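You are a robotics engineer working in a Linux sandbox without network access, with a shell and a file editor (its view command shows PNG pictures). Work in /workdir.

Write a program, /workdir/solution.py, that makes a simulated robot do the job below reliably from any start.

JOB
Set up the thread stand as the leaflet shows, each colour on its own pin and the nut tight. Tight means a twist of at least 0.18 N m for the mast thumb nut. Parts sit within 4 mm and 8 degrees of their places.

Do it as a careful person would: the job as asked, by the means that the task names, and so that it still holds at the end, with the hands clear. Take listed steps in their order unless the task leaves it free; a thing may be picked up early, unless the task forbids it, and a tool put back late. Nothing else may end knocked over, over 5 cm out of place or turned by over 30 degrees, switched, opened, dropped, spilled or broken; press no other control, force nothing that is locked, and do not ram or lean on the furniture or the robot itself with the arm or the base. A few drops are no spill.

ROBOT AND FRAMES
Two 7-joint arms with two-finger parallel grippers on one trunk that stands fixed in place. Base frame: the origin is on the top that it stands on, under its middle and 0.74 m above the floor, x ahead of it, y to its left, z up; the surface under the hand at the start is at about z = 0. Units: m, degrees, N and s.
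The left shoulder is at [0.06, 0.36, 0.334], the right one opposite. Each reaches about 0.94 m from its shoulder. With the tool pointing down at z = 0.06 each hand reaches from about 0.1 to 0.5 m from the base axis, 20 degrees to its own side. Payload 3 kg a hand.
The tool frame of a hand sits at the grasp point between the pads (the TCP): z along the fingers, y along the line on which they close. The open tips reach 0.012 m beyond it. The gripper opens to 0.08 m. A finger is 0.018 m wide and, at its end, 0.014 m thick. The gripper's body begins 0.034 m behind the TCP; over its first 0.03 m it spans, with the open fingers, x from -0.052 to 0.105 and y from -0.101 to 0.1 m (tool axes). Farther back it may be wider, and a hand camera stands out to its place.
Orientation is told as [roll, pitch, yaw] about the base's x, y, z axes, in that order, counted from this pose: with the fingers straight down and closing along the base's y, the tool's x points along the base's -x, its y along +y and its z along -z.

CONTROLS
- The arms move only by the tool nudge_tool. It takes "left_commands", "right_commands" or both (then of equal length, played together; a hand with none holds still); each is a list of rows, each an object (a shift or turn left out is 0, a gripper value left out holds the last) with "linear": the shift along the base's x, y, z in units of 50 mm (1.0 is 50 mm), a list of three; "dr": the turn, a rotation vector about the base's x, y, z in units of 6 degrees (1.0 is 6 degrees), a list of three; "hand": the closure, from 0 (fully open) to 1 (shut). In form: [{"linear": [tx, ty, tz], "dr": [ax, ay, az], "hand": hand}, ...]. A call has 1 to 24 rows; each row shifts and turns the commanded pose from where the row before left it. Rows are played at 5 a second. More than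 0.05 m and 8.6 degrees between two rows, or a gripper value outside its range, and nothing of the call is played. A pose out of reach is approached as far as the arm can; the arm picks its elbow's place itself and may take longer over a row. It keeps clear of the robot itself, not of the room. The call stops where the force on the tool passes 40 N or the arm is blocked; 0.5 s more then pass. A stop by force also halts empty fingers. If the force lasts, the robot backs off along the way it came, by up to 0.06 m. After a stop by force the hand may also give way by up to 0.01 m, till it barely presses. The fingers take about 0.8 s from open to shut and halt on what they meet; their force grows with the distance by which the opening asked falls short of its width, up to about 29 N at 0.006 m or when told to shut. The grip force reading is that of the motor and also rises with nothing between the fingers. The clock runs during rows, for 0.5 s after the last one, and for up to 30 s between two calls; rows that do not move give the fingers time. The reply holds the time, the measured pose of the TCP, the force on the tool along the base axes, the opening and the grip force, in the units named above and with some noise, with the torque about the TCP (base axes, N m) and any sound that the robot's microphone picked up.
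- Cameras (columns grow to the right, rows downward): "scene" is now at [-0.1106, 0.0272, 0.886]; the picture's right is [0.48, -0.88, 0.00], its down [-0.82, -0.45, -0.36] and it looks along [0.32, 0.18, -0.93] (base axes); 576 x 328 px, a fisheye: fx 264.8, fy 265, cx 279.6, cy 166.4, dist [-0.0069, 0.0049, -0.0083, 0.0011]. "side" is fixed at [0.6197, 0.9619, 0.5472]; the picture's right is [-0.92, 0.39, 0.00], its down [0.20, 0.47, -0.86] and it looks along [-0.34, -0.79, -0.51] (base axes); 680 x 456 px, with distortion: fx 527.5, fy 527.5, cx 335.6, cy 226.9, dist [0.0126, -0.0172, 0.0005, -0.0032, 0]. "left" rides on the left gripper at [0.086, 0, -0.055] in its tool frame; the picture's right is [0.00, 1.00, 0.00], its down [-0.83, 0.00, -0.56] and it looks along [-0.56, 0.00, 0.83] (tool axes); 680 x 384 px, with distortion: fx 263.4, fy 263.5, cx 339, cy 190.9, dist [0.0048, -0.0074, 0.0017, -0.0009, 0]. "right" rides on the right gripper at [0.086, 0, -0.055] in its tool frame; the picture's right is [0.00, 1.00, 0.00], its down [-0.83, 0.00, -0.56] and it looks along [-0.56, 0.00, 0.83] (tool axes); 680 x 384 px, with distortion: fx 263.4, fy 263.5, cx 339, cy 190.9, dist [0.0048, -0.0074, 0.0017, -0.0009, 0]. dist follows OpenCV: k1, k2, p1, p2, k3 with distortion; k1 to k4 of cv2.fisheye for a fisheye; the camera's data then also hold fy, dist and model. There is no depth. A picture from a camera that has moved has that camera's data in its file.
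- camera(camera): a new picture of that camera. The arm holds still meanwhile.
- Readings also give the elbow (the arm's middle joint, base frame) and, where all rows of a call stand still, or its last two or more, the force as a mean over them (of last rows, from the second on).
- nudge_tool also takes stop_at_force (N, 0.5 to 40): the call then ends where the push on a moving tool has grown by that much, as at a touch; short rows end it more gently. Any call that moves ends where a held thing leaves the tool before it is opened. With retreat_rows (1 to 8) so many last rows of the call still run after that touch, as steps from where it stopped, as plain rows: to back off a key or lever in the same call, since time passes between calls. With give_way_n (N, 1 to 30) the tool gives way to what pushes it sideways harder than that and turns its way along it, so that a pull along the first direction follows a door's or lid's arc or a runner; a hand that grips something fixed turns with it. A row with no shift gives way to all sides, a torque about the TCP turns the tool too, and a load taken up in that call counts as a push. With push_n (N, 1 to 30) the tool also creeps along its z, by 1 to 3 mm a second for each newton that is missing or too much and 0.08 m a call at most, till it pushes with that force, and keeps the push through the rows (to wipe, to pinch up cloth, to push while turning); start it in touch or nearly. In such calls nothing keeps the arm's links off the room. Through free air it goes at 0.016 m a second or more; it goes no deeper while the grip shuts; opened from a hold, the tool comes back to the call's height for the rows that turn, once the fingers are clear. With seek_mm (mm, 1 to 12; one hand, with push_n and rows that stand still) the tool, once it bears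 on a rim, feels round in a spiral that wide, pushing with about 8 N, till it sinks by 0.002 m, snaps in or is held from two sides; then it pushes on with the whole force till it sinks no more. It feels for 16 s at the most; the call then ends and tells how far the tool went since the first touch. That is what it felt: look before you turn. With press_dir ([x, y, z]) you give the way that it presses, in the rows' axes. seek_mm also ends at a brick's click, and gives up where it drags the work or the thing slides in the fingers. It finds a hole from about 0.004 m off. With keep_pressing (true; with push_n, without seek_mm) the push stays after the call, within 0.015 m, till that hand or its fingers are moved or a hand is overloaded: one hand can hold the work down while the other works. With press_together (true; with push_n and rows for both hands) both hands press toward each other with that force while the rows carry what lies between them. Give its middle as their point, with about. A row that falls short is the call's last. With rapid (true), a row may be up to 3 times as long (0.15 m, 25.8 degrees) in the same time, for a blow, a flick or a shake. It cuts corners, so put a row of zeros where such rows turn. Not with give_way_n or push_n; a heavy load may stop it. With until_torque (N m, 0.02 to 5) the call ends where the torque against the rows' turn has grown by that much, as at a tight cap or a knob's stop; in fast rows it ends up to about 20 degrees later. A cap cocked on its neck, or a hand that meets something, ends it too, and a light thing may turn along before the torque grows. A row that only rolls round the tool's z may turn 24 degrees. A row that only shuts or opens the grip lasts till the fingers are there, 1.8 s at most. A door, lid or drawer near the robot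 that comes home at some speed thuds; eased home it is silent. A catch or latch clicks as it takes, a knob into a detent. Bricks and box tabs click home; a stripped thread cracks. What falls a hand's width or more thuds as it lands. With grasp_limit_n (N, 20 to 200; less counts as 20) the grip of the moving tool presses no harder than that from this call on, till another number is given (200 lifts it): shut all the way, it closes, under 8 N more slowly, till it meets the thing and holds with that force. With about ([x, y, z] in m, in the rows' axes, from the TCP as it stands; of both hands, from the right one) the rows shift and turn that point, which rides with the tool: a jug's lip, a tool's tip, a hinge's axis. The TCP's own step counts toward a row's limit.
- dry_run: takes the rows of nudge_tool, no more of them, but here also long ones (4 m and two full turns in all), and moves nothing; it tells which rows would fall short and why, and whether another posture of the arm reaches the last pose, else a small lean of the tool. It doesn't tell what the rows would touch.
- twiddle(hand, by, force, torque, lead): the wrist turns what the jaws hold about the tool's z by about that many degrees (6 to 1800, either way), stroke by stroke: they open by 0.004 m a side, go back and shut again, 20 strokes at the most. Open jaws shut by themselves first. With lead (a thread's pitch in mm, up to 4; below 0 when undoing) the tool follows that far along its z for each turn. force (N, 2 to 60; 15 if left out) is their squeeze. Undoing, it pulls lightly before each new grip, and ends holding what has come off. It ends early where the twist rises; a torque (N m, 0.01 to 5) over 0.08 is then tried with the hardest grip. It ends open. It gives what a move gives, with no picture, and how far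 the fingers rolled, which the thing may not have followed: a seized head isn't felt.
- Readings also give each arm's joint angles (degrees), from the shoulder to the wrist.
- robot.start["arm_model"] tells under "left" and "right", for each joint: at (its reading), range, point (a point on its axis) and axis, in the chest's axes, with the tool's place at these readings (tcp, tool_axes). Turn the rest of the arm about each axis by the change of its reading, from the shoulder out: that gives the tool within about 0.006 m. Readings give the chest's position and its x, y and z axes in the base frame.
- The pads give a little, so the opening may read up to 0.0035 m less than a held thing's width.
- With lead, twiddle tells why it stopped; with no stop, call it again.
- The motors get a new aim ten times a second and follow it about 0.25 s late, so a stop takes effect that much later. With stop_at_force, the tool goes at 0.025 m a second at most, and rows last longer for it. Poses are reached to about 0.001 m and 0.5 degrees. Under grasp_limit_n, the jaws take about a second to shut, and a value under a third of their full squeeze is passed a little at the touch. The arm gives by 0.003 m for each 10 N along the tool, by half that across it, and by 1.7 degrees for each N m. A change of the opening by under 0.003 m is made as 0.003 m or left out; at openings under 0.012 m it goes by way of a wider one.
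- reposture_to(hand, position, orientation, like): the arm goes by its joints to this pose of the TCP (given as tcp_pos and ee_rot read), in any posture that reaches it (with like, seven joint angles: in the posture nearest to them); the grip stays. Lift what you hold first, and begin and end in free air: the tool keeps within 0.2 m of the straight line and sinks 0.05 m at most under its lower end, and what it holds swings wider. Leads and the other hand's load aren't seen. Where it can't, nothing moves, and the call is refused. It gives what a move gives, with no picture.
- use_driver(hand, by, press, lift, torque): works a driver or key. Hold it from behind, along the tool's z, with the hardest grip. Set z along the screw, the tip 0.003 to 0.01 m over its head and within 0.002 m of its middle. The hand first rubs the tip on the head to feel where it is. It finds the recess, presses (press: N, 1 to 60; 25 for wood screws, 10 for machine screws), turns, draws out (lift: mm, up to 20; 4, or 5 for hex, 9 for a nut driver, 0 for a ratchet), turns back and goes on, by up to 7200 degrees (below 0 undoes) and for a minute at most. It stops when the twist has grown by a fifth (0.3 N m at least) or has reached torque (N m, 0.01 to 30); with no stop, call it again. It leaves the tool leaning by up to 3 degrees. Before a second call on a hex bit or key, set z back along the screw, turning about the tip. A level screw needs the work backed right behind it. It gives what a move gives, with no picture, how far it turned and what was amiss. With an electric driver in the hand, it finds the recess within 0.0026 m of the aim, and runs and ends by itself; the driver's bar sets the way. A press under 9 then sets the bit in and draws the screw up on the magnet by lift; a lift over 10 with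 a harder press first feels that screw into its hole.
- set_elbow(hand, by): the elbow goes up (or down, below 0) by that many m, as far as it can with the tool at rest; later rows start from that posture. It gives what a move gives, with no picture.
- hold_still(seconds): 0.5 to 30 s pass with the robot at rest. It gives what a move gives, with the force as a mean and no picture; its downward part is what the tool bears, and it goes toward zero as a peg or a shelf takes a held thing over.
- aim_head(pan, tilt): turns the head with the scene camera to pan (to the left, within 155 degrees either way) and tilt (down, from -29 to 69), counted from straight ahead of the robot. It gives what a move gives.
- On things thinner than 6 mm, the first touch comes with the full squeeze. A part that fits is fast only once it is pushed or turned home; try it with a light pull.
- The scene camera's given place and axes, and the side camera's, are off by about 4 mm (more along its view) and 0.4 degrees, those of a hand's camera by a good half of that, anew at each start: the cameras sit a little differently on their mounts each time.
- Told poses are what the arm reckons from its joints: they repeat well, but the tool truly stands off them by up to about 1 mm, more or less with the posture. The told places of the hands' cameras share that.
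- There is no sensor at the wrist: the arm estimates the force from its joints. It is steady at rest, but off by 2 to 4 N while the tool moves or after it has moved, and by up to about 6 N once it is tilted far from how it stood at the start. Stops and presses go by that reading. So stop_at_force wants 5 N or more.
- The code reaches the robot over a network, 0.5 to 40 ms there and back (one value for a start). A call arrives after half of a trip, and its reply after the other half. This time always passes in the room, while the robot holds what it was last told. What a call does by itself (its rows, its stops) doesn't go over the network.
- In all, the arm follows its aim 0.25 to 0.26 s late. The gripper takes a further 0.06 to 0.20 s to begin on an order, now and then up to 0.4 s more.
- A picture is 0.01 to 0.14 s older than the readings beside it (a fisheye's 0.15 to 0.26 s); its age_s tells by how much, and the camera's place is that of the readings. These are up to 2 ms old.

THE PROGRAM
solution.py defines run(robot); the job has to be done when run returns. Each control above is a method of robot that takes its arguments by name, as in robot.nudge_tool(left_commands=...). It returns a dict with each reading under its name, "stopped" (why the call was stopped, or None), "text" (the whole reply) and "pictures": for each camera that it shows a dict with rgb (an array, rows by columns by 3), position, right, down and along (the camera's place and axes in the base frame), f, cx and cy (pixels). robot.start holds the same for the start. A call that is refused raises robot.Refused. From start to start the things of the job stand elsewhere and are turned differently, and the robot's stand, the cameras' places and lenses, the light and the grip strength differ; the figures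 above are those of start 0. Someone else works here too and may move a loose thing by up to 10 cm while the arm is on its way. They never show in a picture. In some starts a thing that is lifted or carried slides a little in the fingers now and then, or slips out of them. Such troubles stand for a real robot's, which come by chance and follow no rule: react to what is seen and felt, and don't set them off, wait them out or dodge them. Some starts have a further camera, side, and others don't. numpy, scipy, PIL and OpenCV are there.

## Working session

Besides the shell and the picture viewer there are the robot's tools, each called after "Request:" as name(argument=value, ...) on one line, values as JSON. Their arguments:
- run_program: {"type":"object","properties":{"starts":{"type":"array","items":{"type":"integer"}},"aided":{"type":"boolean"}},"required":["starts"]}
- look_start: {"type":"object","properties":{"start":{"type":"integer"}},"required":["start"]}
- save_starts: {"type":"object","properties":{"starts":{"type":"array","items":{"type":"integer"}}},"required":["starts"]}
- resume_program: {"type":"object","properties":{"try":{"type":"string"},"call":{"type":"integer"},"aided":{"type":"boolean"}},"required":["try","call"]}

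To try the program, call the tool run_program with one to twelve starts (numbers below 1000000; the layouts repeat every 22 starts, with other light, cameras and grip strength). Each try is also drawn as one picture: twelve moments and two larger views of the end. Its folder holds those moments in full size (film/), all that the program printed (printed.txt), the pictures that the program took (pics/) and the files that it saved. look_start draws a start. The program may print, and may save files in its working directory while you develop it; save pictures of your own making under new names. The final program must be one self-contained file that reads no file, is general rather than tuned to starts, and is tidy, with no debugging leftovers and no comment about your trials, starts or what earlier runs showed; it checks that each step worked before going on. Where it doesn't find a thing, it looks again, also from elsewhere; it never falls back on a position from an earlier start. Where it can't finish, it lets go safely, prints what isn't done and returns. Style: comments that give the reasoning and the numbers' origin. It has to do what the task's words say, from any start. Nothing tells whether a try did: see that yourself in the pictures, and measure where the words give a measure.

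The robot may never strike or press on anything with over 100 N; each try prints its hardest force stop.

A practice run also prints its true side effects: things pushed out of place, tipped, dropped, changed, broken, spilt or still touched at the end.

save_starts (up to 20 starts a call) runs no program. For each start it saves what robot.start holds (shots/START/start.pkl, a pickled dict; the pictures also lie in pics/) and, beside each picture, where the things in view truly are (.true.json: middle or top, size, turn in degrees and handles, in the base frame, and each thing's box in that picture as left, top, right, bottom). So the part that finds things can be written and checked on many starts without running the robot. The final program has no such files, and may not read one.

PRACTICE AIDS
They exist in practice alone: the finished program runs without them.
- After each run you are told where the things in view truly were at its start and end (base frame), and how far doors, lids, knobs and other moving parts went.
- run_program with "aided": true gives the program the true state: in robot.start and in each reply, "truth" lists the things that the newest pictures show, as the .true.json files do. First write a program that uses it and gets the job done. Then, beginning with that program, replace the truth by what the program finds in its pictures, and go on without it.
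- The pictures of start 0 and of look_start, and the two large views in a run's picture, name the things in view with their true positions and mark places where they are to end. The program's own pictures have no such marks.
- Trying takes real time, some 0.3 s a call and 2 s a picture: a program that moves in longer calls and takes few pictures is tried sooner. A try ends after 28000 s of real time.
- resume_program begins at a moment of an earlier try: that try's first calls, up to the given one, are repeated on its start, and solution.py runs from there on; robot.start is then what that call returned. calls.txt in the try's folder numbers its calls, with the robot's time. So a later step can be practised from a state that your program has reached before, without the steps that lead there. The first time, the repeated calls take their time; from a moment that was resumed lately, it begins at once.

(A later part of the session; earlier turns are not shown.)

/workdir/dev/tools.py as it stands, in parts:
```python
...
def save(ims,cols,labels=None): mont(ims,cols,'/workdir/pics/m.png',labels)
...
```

Request:
run_program(starts=[242,243,244,245,246,247,248,249,250,251,252,253])

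```text
start 242: the program ran to its end; ended at 1413 s after 679 calls; force stops 0; side effects: none; picture: runs/051_start242/film.png
truly, at the start (base frame, m): thread stand base middle [0.348, 0.154, 0.045], turned -89.0 degrees; cone pad middle [0.229, -0.007, 0.013], turned 28.0 degrees; cone holder middle [0.42, -0.01, 0.033], turned -90.0 degrees; overlock cone middle [0.345, 0.332, 0.067], turned -94.0 degrees; cone pad middle [0.253, -0.1, 0.013], turned -90.0 degrees; cone holder middle [0.415, -0.09, 0.033], turned -90.0 degrees; overlock cone middle [0.296, 0.424, 0.067], turned 9.0 degrees; cone pad middle [0.138, -0.19, 0.005], turned -128.0 degrees; cone holder middle [0.466, -0.197, 0.033], turned -143.0 degrees; overlock cone middle [0.252, 0.338, 0.067], turned -94.0 degrees; cone pad middle [0.34, -0.012, 0.013], turned -90.0 degrees; cone holder middle [0.485, -0.06, 0.033], turned -90.0 degrees; overlock cone middle [0.403, 0.424, 0.067], turned -72.0 degrees; square mast middle [0.483, -0.145, 0.118], turned -90.0 degrees; thread guide arm middle [0.321, 0.522, 0.018], turned -4.0 degrees; thread guide arm middle [0.324, 0.572, 0.018], turned -4.0 degrees
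truly, at the end (base frame, m): thread stand base middle [0.348, 0.154, 0.045], turned -89.0 degrees; cone pad middle [0.291, 0.094, 0.019], turned 33.0 degrees; cone holder middle [0.292, 0.094, 0.049], turned -69.0 degrees; overlock cone middle [0.404, 0.213, 0.083], turned -102.0 degrees; cone pad middle [0.404, 0.213, 0.019], turned -89.0 degrees; cone holder middle [0.289, 0.209, 0.049], turned -58.0 degrees; overlock cone middle [0.408, 0.097, 0.083], turned -50.0 degrees; cone pad middle [0.408, 0.096, 0.019], turned -65.0 degrees; cone holder middle [0.407, 0.098, 0.049], turned -111.0 degrees; overlock cone middle [0.289, 0.209, 0.083], turned 117.0 degrees; cone pad middle [0.288, 0.21, 0.019], turned -67.0 degrees; cone holder middle [0.405, 0.213, 0.049], turned -78.0 degrees; overlock cone middle [0.291, 0.094, 0.083], turned 139.0 degrees; square mast middle [0.348, 0.154, 0.124], turned -43.0 degrees; thread guide arm middle [0.348, 0.154, 0.217], turned 46.0 degrees; thread guide arm middle [0.348, 0.154, 0.193], turned -43.0 degrees
Once more: things have changed round a holder.
The thread stand is set up, and its nut is tight.

start 243: the program ran to its end; ended at 1429 s after 656 calls; force stops 0; side effects: none; picture: runs/051_start243/film.png
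truly, at the start (base frame, m): thread stand base middle [0.355, 0.05, 0.045], turned -90.0 degrees; cone pad middle [0.181, -0.103, 0.005], turned -123.0 degrees; cone holder middle [0.42, -0.11, 0.033], turned -90.0 degrees; overlock cone middle [0.463, 0.315, 0.067], turned 6.0 degrees; cone pad middle [0.341, -0.293, 0.013], turned -30.0 degrees; cone holder middle [0.404, -0.207, 0.033], turned -142.0 degrees; overlock cone middle [0.183, 0.302, 0.059], turned -6.0 degrees; cone pad middle [0.181, -0.28, 0.005], turned 57.0 degrees; cone holder middle [0.415, -0.285, 0.033], turned -90.0 degrees; overlock cone middle [0.26, 0.238, 0.067], turned -92.0 degrees; cone pad middle [0.321, -0.14, 0.013], turned 153.0 degrees; cone holder middle [0.485, -0.102, 0.033], turned -111.0 degrees; overlock cone middle [0.374, 0.231, 0.067], turned -3.0 degrees; square mast middle [0.483, -0.245, 0.118], turned -90.0 degrees; thread guide arm middle [0.323, 0.424, 0.018], turned -2.0 degrees; thread guide arm middle [0.324, 0.474, 0.018], turned -2.0 degrees
truly, at the end (base frame, m): thread stand base middle [0.351, 0.045, 0.045], turned -87.0 degrees; cone pad middle [0.296, -0.017, 0.019], turned -101.0 degrees; cone holder middle [0.297, -0.016, 0.049], turned -66.0 degrees; overlock cone middle [0.406, 0.107, 0.083], turned -31.0 degrees; cone pad middle [0.406, 0.105, 0.019], turned 92.0 degrees; cone holder middle [0.29, 0.099, 0.049], turned -98.0 degrees; overlock cone middle [0.413, -0.01, 0.083], turned -22.0 degrees; cone pad middle [0.412, -0.009, 0.019], turned 17.0 degrees; cone holder middle [0.413, -0.01, 0.049], turned -36.0 degrees; overlock cone middle [0.289, 0.098, 0.083], turned -107.0 degrees; cone pad middle [0.289, 0.099, 0.019], turned -179.0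 degrees; cone holder middle [0.406, 0.107, 0.049], turned -77.0 degrees; overlock cone middle [0.296, -0.017, 0.083], turned -100.0 degrees; square mast middle [0.351, 0.045, 0.124], turned -42.0 degrees; thread guide arm middle [0.351, 0.045, 0.217], turned -129.0 degrees; thread guide arm middle [0.351, 0.045, 0.193], turned -44.0 degrees
Once more: things have changed round a guide arm.
The thread stand is set up, and its nut is tight.

start 244: the program ran to its end; ended at 1168 s after 638 calls; force stops 0; side effects: none; picture: runs/051_start244/film.png
truly, at the start (base frame, m): thread stand base middle [0.355, -0.05, 0.045], turned -90.0 degrees; cone pad middle [0.253, -0.212, 0.013], turned -90.0 degrees; cone holder middle [0.479, -0.395, 0.033], turned 156.0 degrees; overlock cone middle [0.446, 0.107, 0.067], turned 6.0 degrees; cone pad middle [0.232, -0.3, 0.013], turned 135.0 degrees; cone holder middle [0.415, -0.29, 0.033], turned -90.0 degrees; overlock cone middle [0.185, 0.22, 0.059], turned 143.0 degrees; cone pad middle [0.222, -0.39, 0.013], turned 88.0 degrees; cone holder middle [0.387, -0.358, 0.033], turned 87.0 degrees; overlock cone middle [0.246, 0.126, 0.067], turned -11.0 degrees; cone pad middle [0.339, -0.243, 0.013], turned -3.0 degrees; cone holder middle [0.469, -0.195, 0.033], turned -162.0 degrees; overlock cone middle [0.383, 0.193, 0.067], turned 89.0 degrees; square mast middle [0.483, -0.345, 0.118], turned -90.0 degrees; thread guide arm middle [0.32, 0.31, 0.018], turned 0.0 degrees; thread guide arm middle [0.32, 0.36, 0.018], turned 0.0 degrees
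truly, at the end (base frame, m): thread stand base middle [0.353, -0.039, 0.045], turned -86.0 degrees; cone pad middle [0.291, 0.014, 0.019], turned -75.0 degrees; cone holder middle [0.479, -0.395, 0.033], turned 156.0 degrees; overlock cone middle [0.446, 0.107, 0.067], turned 6.0 degrees; cone pad middle [0.372, 0.003, 0.019], turned -122.0 degrees; cone holder middle [0.415, -0.29, 0.033], turned -90.0 degrees; overlock cone middle [0.185, 0.22, 0.059], turned 143.0 degrees; cone pad middle [0.407, 0.023, 0.027], turned -64.0 degrees; cone holder middle [0.387, -0.358, 0.033], turned 87.0 degrees; overlock cone middle [0.246, 0.126, 0.067], turned -11.0 degrees; cone pad middle [0.3, -0.101, 0.019], turned 1.0 degrees; cone holder middle [0.469, -0.195, 0.033], turned -162.0 degrees; overlock cone middle [0.383, 0.193, 0.067], turned 89.0 degrees; square mast middle [0.483, -0.345, 0.118], turned -90.0 degrees; thread guide arm middle [0.32, 0.31, 0.018], turned 0.0 degrees; thread guide arm middle [0.32, 0.36, 0.018], turned 0.0 degrees
Once more: the pad has slipped out of the fingers.
Once more: the pad for green is not home.
Once more: things have changed round a pad.
Once more: things have changed round a pad.
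Once more: things have changed round a pad.
Once more: things have changed round a pad.
Once more: things have changed round a pad.
Once more: the jaws did not get hold of a pad.
Once more: things have changed round a pad.
Once more: things have changed round a pad.
Once more: things have changed round a pad.
Once more: things have changed round a pad.
Once more: things have changed round a pad.
Once more: the pad for green is not home.
Once more: the pad for green is not home.
Once more: the jaws did not get hold of a pad.
Once more: things have changed round a pad.
Once more: things have changed round a pad.
Once more: things have changed round a pad.
Once more: a pad is not where it was.
Once more: the pad has slipped out of the fingers.
Once more: a pad is not where it was.
Once more: a pad is not where it was.
Stopping: a pad was not found.
Not done: pad for green, pad for khaki, holder for black, holder for white, holder for green, holder for khaki, mast, black cone, white cone, green cone, khaki cone, lower guide arm, spacer, upper guide arm, nut, tightening the nut.

start 245: the program ran to its end; ended at 1521 s after 698 calls; force stops 0; side effects: none; picture: runs/051_start245/film.png
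truly, at the start (base frame, m): thread stand base middle [0.355, -0.05, 0.045], turned -90.0 degrees; cone pad middle [0.253, -0.212, 0.013], turned -90.0 degrees; cone holder middle [0.42, -0.21, 0.033], turned -90.0 degrees; overlock cone middle [0.376, 0.242, 0.067], turned 177.0 degrees; cone pad middle [0.22, -0.299, 0.013], turned 140.0 degrees; cone holder middle [0.426, -0.331, 0.033], turned -109.0 degrees; overlock cone middle [0.263, 0.218, 0.067], turned -90.0 degrees; cone pad middle [0.212, -0.398, 0.012], turned 111.0 degrees; cone holder middle [0.437, -0.403, 0.033], turned 147.0 degrees; overlock cone middle [0.117, 0.118, 0.059], turned 107.0 degrees; cone pad middle [0.34, -0.212, 0.013], turned -90.0 degrees; cone holder middle [0.485, -0.26, 0.033], turned -90.0 degrees; overlock cone middle [0.45, 0.109, 0.067], turned 61.0 degrees; square mast middle [0.483, -0.345, 0.118], turned -90.0 degrees; thread guide arm middle [0.32, 0.31, 0.018], turned 0.0 degrees; thread guide arm middle [0.32, 0.36, 0.018], turned 0.0 degrees
truly, at the end (base frame, m): thread stand base middle [0.355, -0.05, 0.045], turned -90.0 degrees; cone pad middle [0.297, -0.108, 0.019], turned -79.0 degrees; cone holder middle [0.298, 0.008, 0.049], turned -50.0 degrees; overlock cone middle [0.413, 0.008, 0.083], turned 159.0 degrees; cone pad middle [0.413, 0.008, 0.019], turned 106.0 degrees; cone holder middle [0.414, 0.008, 0.049], turned -79.0 degrees; overlock cone middle [0.414, -0.107, 0.083], turned -80.0 degrees; cone pad middle [0.413, -0.108, 0.019], turned 29.0 degrees; cone holder middle [0.413, -0.107, 0.049], turned 126.0 degrees; overlock cone middle [0.296, 0.008, 0.083], turned 90.0 degrees; cone pad middle [0.296, 0.008, 0.019], turned -40.0 degrees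; cone holder middle [0.298, -0.108, 0.049], turned -60.0 degrees; overlock cone middle [0.297, -0.108, 0.083], turned -39.0 degrees; square mast middle [0.355, -0.05, 0.124], turned -45.0 degrees; thread guide arm middle [0.355, -0.05, 0.217], turned 44.0 degrees; thread guide arm middle [0.355, -0.05, 0.193], turned -44.0 degrees
Once more: things have changed round a nut.
Once more: things have changed round a nut.
The thread stand is set up, and its nut is tight.

start 246: the program ran to its end; ended at 1335 s after 637 calls; force stops 0; side effects: none; picture: runs/051_start246/film.png
truly, at the start (base frame, m): thread stand base middle [0.416, 0.143, 0.045], turned -91.0 degrees; cone pad middle [0.22, -0.001, 0.013], turned 4.0 degrees; cone holder middle [0.42, -0.01, 0.033], turned -90.0 degrees; overlock cone middle [0.345, 0.338, 0.067], turned -91.0 degrees; cone pad middle [0.343, -0.095, 0.013], turned -79.0 degrees; cone holder middle [0.415, -0.09, 0.033], turned -90.0 degrees; overlock cone middle [0.27, 0.444, 0.067], turned 114.0 degrees; cone pad middle [0.148, -0.191, 0.005], turned -31.0 degrees; cone holder middle [0.45, -0.193, 0.033], turned 158.0 degrees; overlock cone middle [0.251, 0.34, 0.067], turned -91.0 degrees; cone pad middle [0.34, -0.012, 0.013], turned -90.0 degrees; cone holder middle [0.485, -0.06, 0.033], turned -90.0 degrees; overlock cone middle [0.38, 0.429, 0.067], turned -27.0 degrees; square mast middle [0.483, -0.145, 0.118], turned -90.0 degrees; thread guide arm middle [0.312, 0.527, 0.018], turned -1.0 degrees; thread guide arm middle [0.313, 0.577, 0.018], turned -1.0 degrees
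truly, at the end (base frame, m): thread stand base middle [0.417, 0.143, 0.045], turned -91.0 degrees; cone pad middle [0.476, 0.2, 0.019], turned -6.0 degrees; cone holder middle [0.36, 0.202, 0.049], turned -71.0 degrees; overlock cone middle [0.475, 0.2, 0.083], turned -12.0 degrees; cone pad middle [0.358, 0.086, 0.019], turned -67.0 degrees; cone holder middle [0.357, 0.087, 0.049], turned -71.0 degrees; overlock cone middle [0.473, 0.085, 0.083], turned -7.0 degrees; cone holder middle [0.474, 0.084, 0.049], turned 118.0 degrees; overlock cone middle [0.36, 0.202, 0.083], turned 7.0 degrees; cone pad middle [0.36, 0.203, 0.019], turned -79.0 degrees; cone holder middle [0.476, 0.2, 0.049], turned -61.0 degrees; overlock cone middle [0.357, 0.086, 0.083], turned -179.0 degrees; square mast middle [0.417, 0.143, 0.124], turned -45.0 degrees; thread guide arm middle [0.417, 0.143, 0.217], turned -134.0 degrees; thread guide arm middle [0.417, 0.143, 0.193], turned -44.0 degrees; arm spacer middle [0.417, 0.143, 0.205], turned 99.0 degrees
The thread stand is set up, and its nut is tight.

start 247: the program ran to its end; ended at 1356 s after 633 calls; force stops 0; side effects: none; picture: runs/051_start247/film.png
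truly, at the start (base frame, m): thread stand base middle [0.355, 0.05, 0.045], turned -90.0 degrees; cone pad middle [0.253, -0.112, 0.013], turned -90.0 degrees; cone holder middle [0.42, -0.11, 0.033], turned -90.0 degrees; overlock cone middle [0.357, 0.222, 0.067], turned -90.0 degrees; cone pad middle [0.253, -0.2, 0.013], turned -90.0 degrees; cone holder middle [0.411, -0.21, 0.033], turned 127.0 degrees; overlock cone middle [0.237, 0.321, 0.067], turned 175.0 degrees; cone pad middle [0.14, -0.221, 0.005], turned -167.0 degrees; cone holder middle [0.461, -0.291, 0.033], turned 86.0 degrees; overlock cone middle [0.273, 0.236, 0.067], turned 163.0 degrees; cone pad middle [0.34, -0.112, 0.013], turned -90.0 degrees; cone holder middle [0.485, -0.16, 0.033], turned -90.0 degrees; overlock cone middle [0.357, 0.318, 0.067], turned -90.0 degrees; square mast middle [0.483, -0.245, 0.118], turned -90.0 degrees; thread guide arm middle [0.32, 0.41, 0.018], turned 0.0 degrees; thread guide arm middle [0.32, 0.46, 0.018], turned 0.0 degrees
truly, at the end (base frame, m): thread stand base middle [0.355, 0.05, 0.045], turned -90.0 degrees; cone pad middle [0.297, -0.008, 0.019], turned -79.0 degrees; cone holder middle [0.298, 0.108, 0.049], turned -60.0 degrees; overlock cone middle [0.412, 0.109, 0.083], turned -110.0 degrees; cone pad middle [0.413, 0.108, 0.019], turned -40.0 degrees; cone holder middle [0.297, -0.008, 0.049], turned 157.0 degrees; overlock cone middle [0.412, -0.009, 0.083], turned 115.0 degrees; cone pad middle [0.413, -0.008, 0.019], turned -85.0 degrees; cone holder middle [0.413, -0.008, 0.049], turned 138.0 degrees; overlock cone middle [0.297, 0.108, 0.083], turned 143.0 degrees; cone pad middle [0.297, 0.108, 0.019], turned -45.0 degrees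; cone holder middle [0.413, 0.108, 0.049], turned -60.0 degrees; overlock cone middle [0.296, -0.007, 0.083], turned -160.0 degrees; square mast middle [0.355, 0.05, 0.124], turned -47.0 degrees; thread guide arm middle [0.355, 0.05, 0.217], turned -137.0 degrees; thread guide arm middle [0.355, 0.05, 0.193], turned -47.0 degrees
Once more: things have changed round a pad.
The thread stand is set up, and its nut is tight.

start 248: the program ran to its end; ended at 1618 s after 758 calls; force stops 0; side effects: none; picture: runs/051_start248/film.png
truly, at the start (base frame, m): thread stand base middle [0.356, -0.004, 0.045], turned -91.0 degrees; cone pad middle [0.168, -0.212, 0.005], turned -93.0 degrees; cone holder middle [0.42, -0.16, 0.033], turned -90.0 degrees; overlock cone middle [0.357, 0.172, 0.067], turned -90.0 degrees; cone pad middle [0.253, -0.25, 0.013], turned -90.0 degrees; cone holder middle [0.459, -0.23, 0.033], turned -18.0 degrees; overlock cone middle [0.132, 0.241, 0.059], turned -128.0 degrees; cone pad middle [0.253, -0.338, 0.013], turned -90.0 degrees; cone holder middle [0.431, -0.309, 0.033], turned 168.0 degrees; overlock cone middle [0.264, 0.194, 0.067], turned -76.0 degrees; cone pad middle [0.34, -0.162, 0.013], turned -90.0 degrees; cone holder middle [0.34, -0.344, 0.033], turned -179.0 degrees; overlock cone middle [0.444, 0.197, 0.067], turned -161.0 degrees; square mast middle [0.483, -0.295, 0.118], turned -90.0 degrees; thread guide arm middle [0.32, 0.36, 0.018], turned 0.0 degrees; thread guide arm middle [0.32, 0.41, 0.018], turned 0.0 degrees
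truly, at the end (base frame, m): thread stand base middle [0.357, -0.004, 0.045], turned -91.0 degrees; cone pad middle [0.415, 0.053, 0.019], turned -114.0 degrees; cone holder middle [0.3, 0.056, 0.049], turned -61.0 degrees; overlock cone middle [0.416, 0.054, 0.083], turned -102.0 degrees; cone pad middle [0.298, -0.061, 0.019], turned -71.0 degrees; cone holder middle [0.297, -0.061, 0.049], turned 11.0 degrees; overlock cone middle [0.414, -0.062, 0.083], turned -178.0 degrees; cone pad middle [0.413, -0.063, 0.019], turned -60.0 degrees; cone holder middle [0.413, -0.063, 0.049], turned 139.0 degrees; overlock cone middle [0.299, 0.054, 0.083], turned -87.0 degrees; cone pad middle [0.3, 0.055, 0.019], turned -77.0 degrees; cone holder middle [0.416, 0.053, 0.049], turned -140.0 degrees; overlock cone middle [0.298, -0.061, 0.083], turned 87.0 degrees; square mast middle [0.356, -0.004, 0.124], turned -45.0 degrees; thread guide arm middle [0.357, -0.004, 0.217], turned 44.0 degrees; thread guide arm middle [0.356, -0.004, 0.193], turned 134.0 degrees
Once more: the pad has slipped out of the fingers.
Once more: things have changed round a pad.
Once more: a nut is not where it was.
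Once more: things have changed round a nut.
Once more: a nut is not where it was.
The thread stand is set up, and its nut is tight.

start 249: the program ran to its end; ended at 1472 s after 691 calls; force stops 0; side effects: none; picture: runs/051_start249/film.png
truly, at the start (base frame, m): thread stand base middle [0.384, -0.145, 0.045], turned -88.0 degrees; cone pad middle [0.253, -0.312, 0.013], turned -90.0 degrees; cone holder middle [0.42, -0.31, 0.033], turned -90.0 degrees; overlock cone middle [0.455, 0.098, 0.067], turned 127.0 degrees; cone pad middle [0.253, -0.4, 0.013], turned -90.0 degrees; cone holder middle [0.415, -0.39, 0.033], turned -90.0 degrees; overlock cone middle [0.145, 0.149, 0.059], turned -105.0 degrees; cone pad middle [0.157, -0.465, 0.005], turned 135.0 degrees; cone holder middle [0.474, -0.509, 0.033], turned -89.0 degrees; overlock cone middle [0.138, 0.022, 0.059], turned -169.0 degrees; cone pad middle [0.34, -0.312, 0.013], turned -90.0 degrees; cone holder middle [0.485, -0.36, 0.033], turned -90.0 degrees; overlock cone middle [0.357, 0.118, 0.067], turned -90.0 degrees; square mast middle [0.483, -0.445, 0.118], turned -90.0 degrees; thread guide arm middle [0.32, 0.21, 0.018], turned 0.0 degrees; thread guide arm middle [0.32, 0.26, 0.018], turned 0.0 degrees
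truly, at the end (base frame, m): thread stand base middle [0.384, -0.145, 0.045], turned -88.0 degrees; cone pad middle [0.328, -0.205, 0.019], turned -76.0 degrees; cone holder middle [0.325, -0.089, 0.049], turned -48.0 degrees; overlock cone middle [0.441, -0.085, 0.083], turned 108.0 degrees; cone pad middle [0.324, -0.089, 0.019], turned -48.0 degrees; cone holder middle [0.44, -0.085, 0.049], turned -58.0 degrees; overlock cone middle [0.442, -0.2, 0.083], turned -93.0 degrees; cone pad middle [0.444, -0.201, 0.019], turned 164.0 degrees; cone holder middle [0.444, -0.201, 0.049], turned -47.0 degrees; overlock cone middle [0.324, -0.089, 0.083], turned -47.0 degrees; cone pad middle [0.44, -0.085, 0.019], turned 108.0 degrees; cone holder middle [0.328, -0.206, 0.049], turned 142.0 degrees; overlock cone middle [0.328, -0.206, 0.083], turned -178.0 degrees; square mast middle [0.384, -0.145, 0.124], turned -43.0 degrees; thread guide arm middle [0.385, -0.145, 0.193], turned -44.0 degrees; thread guide arm middle [0.384, -0.145, 0.217], turned 42.0 degrees
Once more: things have changed round a pad.
Once more: the pad has slipped out of the fingers.
The thread stand is set up, and its nut is tight.

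start 250: the program ran to its end; ended at 1423 s after 675 calls; force stops 0; side effects: none; picture: runs/051_start250/film.png
truly, at the start (base frame, m): thread stand base middle [0.352, -0.145, 0.045], turned -91.0 degrees; cone pad middle [0.253, -0.312, 0.013], turned -90.0 degrees; cone holder middle [0.42, -0.31, 0.033], turned -90.0 degrees; overlock cone middle [0.394, 0.009, 0.067], turned -171.0 degrees; cone pad middle [0.253, -0.4, 0.013], turned -90.0 degrees; cone holder middle [0.415, -0.39, 0.033], turned -90.0 degrees; overlock cone middle [0.263, 0.118, 0.067], turned -90.0 degrees; cone pad middle [0.14, -0.52, 0.005], turned 34.0 degrees; cone holder middle [0.451, -0.503, 0.033], turned 149.0 degrees; overlock cone middle [0.141, 0.053, 0.059], turned 106.0 degrees; cone pad middle [0.34, -0.312, 0.013], turned -90.0 degrees; cone holder middle [0.485, -0.36, 0.033], turned -90.0 degrees; overlock cone middle [0.44, 0.136, 0.067], turned -153.0 degrees; square mast middle [0.483, -0.445, 0.118], turned -90.0 degrees; thread guide arm middle [0.32, 0.21, 0.018], turned 0.0 degrees; thread guide arm middle [0.32, 0.26, 0.018], turned 0.0 degrees
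truly, at the end (base frame, m): thread stand base middle [0.352, -0.145, 0.045], turned -91.0 degrees; cone pad middle [0.293, -0.201, 0.019], turned -70.0 degrees; cone holder middle [0.295, -0.086, 0.049], turned -44.0 degrees; overlock cone middle [0.412, -0.087, 0.083], turned -98.0 degrees; cone pad middle [0.411, -0.088, 0.019], turned -122.0 degrees; cone holder middle [0.411, -0.087, 0.049], turned -40.0 degrees; overlock cone middle [0.409, -0.204, 0.083], turned -91.0 degrees; cone pad middle [0.409, -0.204, 0.019], turned 16.0 degrees; cone holder middle [0.409, -0.204, 0.049], turned -143.0 degrees; overlock cone middle [0.294, -0.087, 0.083], turned -134.0 degrees; cone pad middle [0.295, -0.086, 0.019], turned -89.0 degrees; cone holder middle [0.293, -0.202, 0.049], turned 139.0 degrees; overlock cone middle [0.294, -0.201, 0.083], turned 110.0 degrees; square mast middle [0.352, -0.145, 0.124], turned -45.0 degrees; thread guide arm middle [0.352, -0.145, 0.193], turned -46.0 degrees; thread guide arm middle [0.353, -0.145, 0.217], turned 45.0 degrees
Once more: things have changed round a holder.
Once more: the nut has slipped out of the fingers.
The thread stand is set up, and its nut is tight.

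start 251: the program ran to its end; ended at 1371 s after 639 calls; force stops 0; side effects: none; picture: runs/051_start251/film.png
truly, at the start (base frame, m): thread stand base middle [0.369, 0.149, 0.045], turned -91.0 degrees; cone pad middle [0.253, -0.012, 0.013], turned -90.0 degrees; cone holder middle [0.42, -0.01, 0.033], turned -90.0 degrees; overlock cone middle [0.375, 0.306, 0.067], turned 4.0 degrees; cone pad middle [0.253, -0.1, 0.013], turned -90.0 degrees; cone holder middle [0.415, -0.09, 0.033], turned -90.0 degrees; overlock cone middle [0.222, 0.422, 0.067], turned -17.0 degrees; cone pad middle [0.148, -0.216, 0.005], turned -91.0 degrees; cone holder middle [0.415, -0.185, 0.033], turned -90.0 degrees; overlock cone middle [0.276, 0.321, 0.067], turned -1.0 degrees; cone pad middle [0.34, -0.012, 0.013], turned -90.0 degrees; cone holder middle [0.335, -0.104, 0.033], turned -160.0 degrees; overlock cone middle [0.472, 0.363, 0.067], turned 48.0 degrees; square mast middle [0.483, -0.145, 0.118], turned -90.0 degrees; thread guide arm middle [0.325, 0.509, 0.018], turned -1.0 degrees; thread guide arm middle [0.325, 0.559, 0.018], turned -1.0 degrees
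truly, at the end (base frame, m): thread stand base middle [0.369, 0.149, 0.045], turned -91.0 degrees; cone pad middle [0.31, 0.092, 0.019], turned -91.0 degrees; cone holder middle [0.428, 0.207, 0.049], turned -81.0 degrees; overlock cone middle [0.429, 0.207, 0.083], turned -7.0 degrees; cone pad middle [0.428, 0.207, 0.019], turned -120.0 degrees; cone holder middle [0.31, 0.093, 0.049], turned -71.0 degrees; overlock cone middle [0.426, 0.09, 0.083], turned -129.0 degrees; cone pad middle [0.426, 0.09, 0.019], turned -15.0 degrees; cone holder middle [0.426, 0.091, 0.049], turned -71.0 degrees; overlock cone middle [0.313, 0.208, 0.083], turned 108.0 degrees; cone pad middle [0.312, 0.209, 0.019], turned -107.0 degrees; cone holder middle [0.312, 0.208, 0.049], turned -142.0 degrees; overlock cone middle [0.31, 0.092, 0.083], turned -83.0 degrees; square mast middle [0.369, 0.149, 0.124], turned -47.0 degrees; thread guide arm middle [0.369, 0.149, 0.217], turned 42.0 degrees; thread guide arm middle [0.369, 0.149, 0.193], turned -48.0 degrees
Once more: things have changed round a pad.
The thread stand is set up, and its nut is tight.

start 252: the program ran to its end; ended at 1372 s after 655 calls; force stops 0; side effects: none; picture: runs/051_start252/film.png
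truly, at the start (base frame, m): thread stand base middle [0.267, -0.055, 0.045], turned 180.0 degrees; cone pad middle [0.253, -0.212, 0.013], turned -90.0 degrees; cone holder middle [0.42, -0.21, 0.033], turned -90.0 degrees; overlock cone middle [0.378, 0.104, 0.067], turned 142.0 degrees; cone pad middle [0.217, -0.298, 0.013], turned 128.0 degrees; cone holder middle [0.415, -0.29, 0.033], turned -90.0 degrees; overlock cone middle [0.257, 0.24, 0.067], turned -156.0 degrees; cone pad middle [0.253, -0.388, 0.013], turned -90.0 degrees; cone holder middle [0.398, -0.375, 0.033], turned -117.0 degrees; overlock cone middle [0.089, 0.167, 0.059], turned 68.0 degrees; cone pad middle [0.337, -0.254, 0.013], turned -40.0 degrees; cone holder middle [0.485, -0.26, 0.033], turned -90.0 degrees; overlock cone middle [0.482, 0.201, 0.067], turned 22.0 degrees; square mast middle [0.483, -0.345, 0.118], turned -90.0 degrees; thread guide arm middle [0.32, 0.31, 0.018], turned 0.0 degrees; thread guide arm middle [0.32, 0.36, 0.018], turned 0.0 degrees
truly, at the end (base frame, m): thread stand base middle [0.267, -0.055, 0.045], turned 180.0 degrees; cone pad middle [0.325, 0.003, 0.019], turned -70.0 degrees; cone holder middle [0.21, 0.003, 0.049], turned -41.0 degrees; overlock cone middle [0.325, -0.113, 0.083], turned 120.0 degrees; cone pad middle [0.325, -0.113, 0.019], turned 115.0 degrees; cone holder middle [0.325, 0.004, 0.049], turned -70.0 degrees; overlock cone middle [0.21, -0.113, 0.083], turned 146.0 degrees; cone pad middle [0.209, -0.112, 0.019], turned -13.0 degrees; cone holder middle [0.209, -0.112, 0.049], turned -162.0 degrees; overlock cone middle [0.325, 0.004, 0.083], turned -73.0 degrees; cone pad middle [0.209, 0.003, 0.019], turned 12.0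 degrees; cone holder middle [0.325, -0.113, 0.049], turned -60.0 degrees; overlock cone middle [0.21, 0.002, 0.083], turned 32.0 degrees; square mast middle [0.267, -0.055, 0.124], turned -44.0 degrees; thread guide arm middle [0.267, -0.055, 0.193], turned -137.0 degrees; thread guide arm middle [0.267, -0.055, 0.217], turned -48.0 degrees
Once more: things have changed round a holder.
The thread stand is set up, and its nut is tight.

start 253: the program ran to its end; ended at 1496 s after 685 calls; force stops 0; side effects: none; picture: runs/051_start253/film.png
truly, at the start (base frame, m): thread stand base middle [0.412, -0.005, 0.045], turned 1.0 degrees; cone pad middle [0.253, -0.162, 0.013], turned -90.0 degrees; cone holder middle [0.42, -0.16, 0.033], turned -90.0 degrees; overlock cone middle [0.429, 0.163, 0.067], turned -92.0 degrees; cone pad middle [0.228, -0.241, 0.013], turned -180.0 degrees; cone holder middle [0.404, -0.247, 0.033], turned -40.0 degrees; overlock cone middle [0.295, 0.262, 0.067], turned 156.0 degrees; cone pad middle [0.253, -0.338, 0.013], turned -90.0 degrees; cone holder middle [0.396, -0.33, 0.033], turned 44.0 degrees; overlock cone middle [0.157, 0.186, 0.059], turned -48.0 degrees; cone pad middle [0.34, -0.162, 0.013], turned -90.0 degrees; cone holder middle [0.485, -0.21, 0.033], turned -90.0 degrees; overlock cone middle [0.418, 0.268, 0.067], turned -125.0 degrees; square mast middle [0.483, -0.295, 0.118], turned -90.0 degrees; thread guide arm middle [0.32, 0.36, 0.018], turned 0.0 degrees; thread guide arm middle [0.32, 0.41, 0.018], turned 0.0 degrees
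truly, at the end (base frame, m): thread stand base middle [0.412, -0.005, 0.045], turned 1.0 degrees; cone pad middle [0.47, -0.062, 0.019], turned -70.0 degrees; cone holder middle [0.471, -0.062, 0.049], turned -79.0 degrees; overlock cone middle [0.352, 0.052, 0.083], turned -81.0 degrees; cone pad middle [0.353, 0.052, 0.019], turned -141.0 degrees; cone holder middle [0.355, -0.064, 0.049], turned -9.0 degrees; overlock cone middle [0.471, 0.054, 0.083], turned 136.0 degrees; cone pad middle [0.469, 0.054, 0.019], turned -157.0 degrees; cone holder middle [0.469, 0.054, 0.049], turned 65.0 degrees; overlock cone middle [0.355, -0.064, 0.083], turned -88.0 degrees; cone pad middle [0.355, -0.064, 0.019], turned -77.0 degrees; cone holder middle [0.353, 0.052, 0.049], turned -60.0 degrees; overlock cone middle [0.469, -0.062, 0.083], turned 175.0 degrees; square mast middle [0.412, -0.005, 0.124], turned -46.0 degrees; thread guide arm middle [0.412, -0.005, 0.217], turned 130.0 degrees; thread guide arm middle [0.412, -0.005, 0.193], turned 43.0 degrees
Once more: things have changed round a pad.
Once more: the cone has slipped out of the fingers.
Once more: things have changed round a cone.
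The thread stand is set up, and its nut is tight.
```

```bash
cd /workdir/dev; export OMP_NUM_THREADS=1 PYTHONPATH=$PYTHONPATH:.; ls ../runs/051_start242 ../runs/051_start242/film; cat mont.py; python3 - <<'EOF'
from tools import *
ims=[];labs=[]
for s in range(242,254):
    fs=sorted(glob.glob(f'/workdir/runs/051_start{s}/pics/*.png'),key=lambda p:int(p.split('/')[-1].split('_')[0]))
    im=cv2.imread(fs[-1])[::-1,::-1]; ims.append(np.ascontiguousarray(im[:, 140:540])); labs.append(str(s))
save(ims,4,labs)
EOF
```

```text
../runs/051_start242:
calls.txt
film
film.png
pics
printed.txt
solution.py

../runs/051_start242/film:
00_0s.png
01_34s.png
02_83s.png
03_120s.png
04_212s.png
05_341s.png
06_478s.png
07_730s.png
08_855s.png
09_1001s.png
10_1235s.png
11_1413s.png
import cv2,pickle,numpy as np,sys
def load(run,n): return pickle.load(open(f'{run}/{n}.pkl','rb'))[0]
def mont(ims,cols,out,labels=None):
    h=max(i.shape[0] for i in ims); w=max(i.shape[1] for i in ims)
    rows=(len(ims)+cols-1)//cols
    M=np.zeros((rows*h,cols*w,3),np.uint8)
    for k,i in enumerate(ims):
        r,c=divmod(k,cols); M[r*h:r*h+i.shape[0],c*w:c*w+i.shape[1]]=i
        if labels: cv2.putText(M,str(labels[k]),(c*w+3,r*h+14),0,0.5,(0,255,255),1)
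    cv2.imwrite(out,M)
if __name__=='__main__':
    run=sys.argv[1]; cols=int(sys.argv[2]); names=sys.argv[3:]
    mont([load(run,n)['rgb'][::-1,::-1,::-1] for n in names],cols,'/workdir/pics/m.png',names)
```

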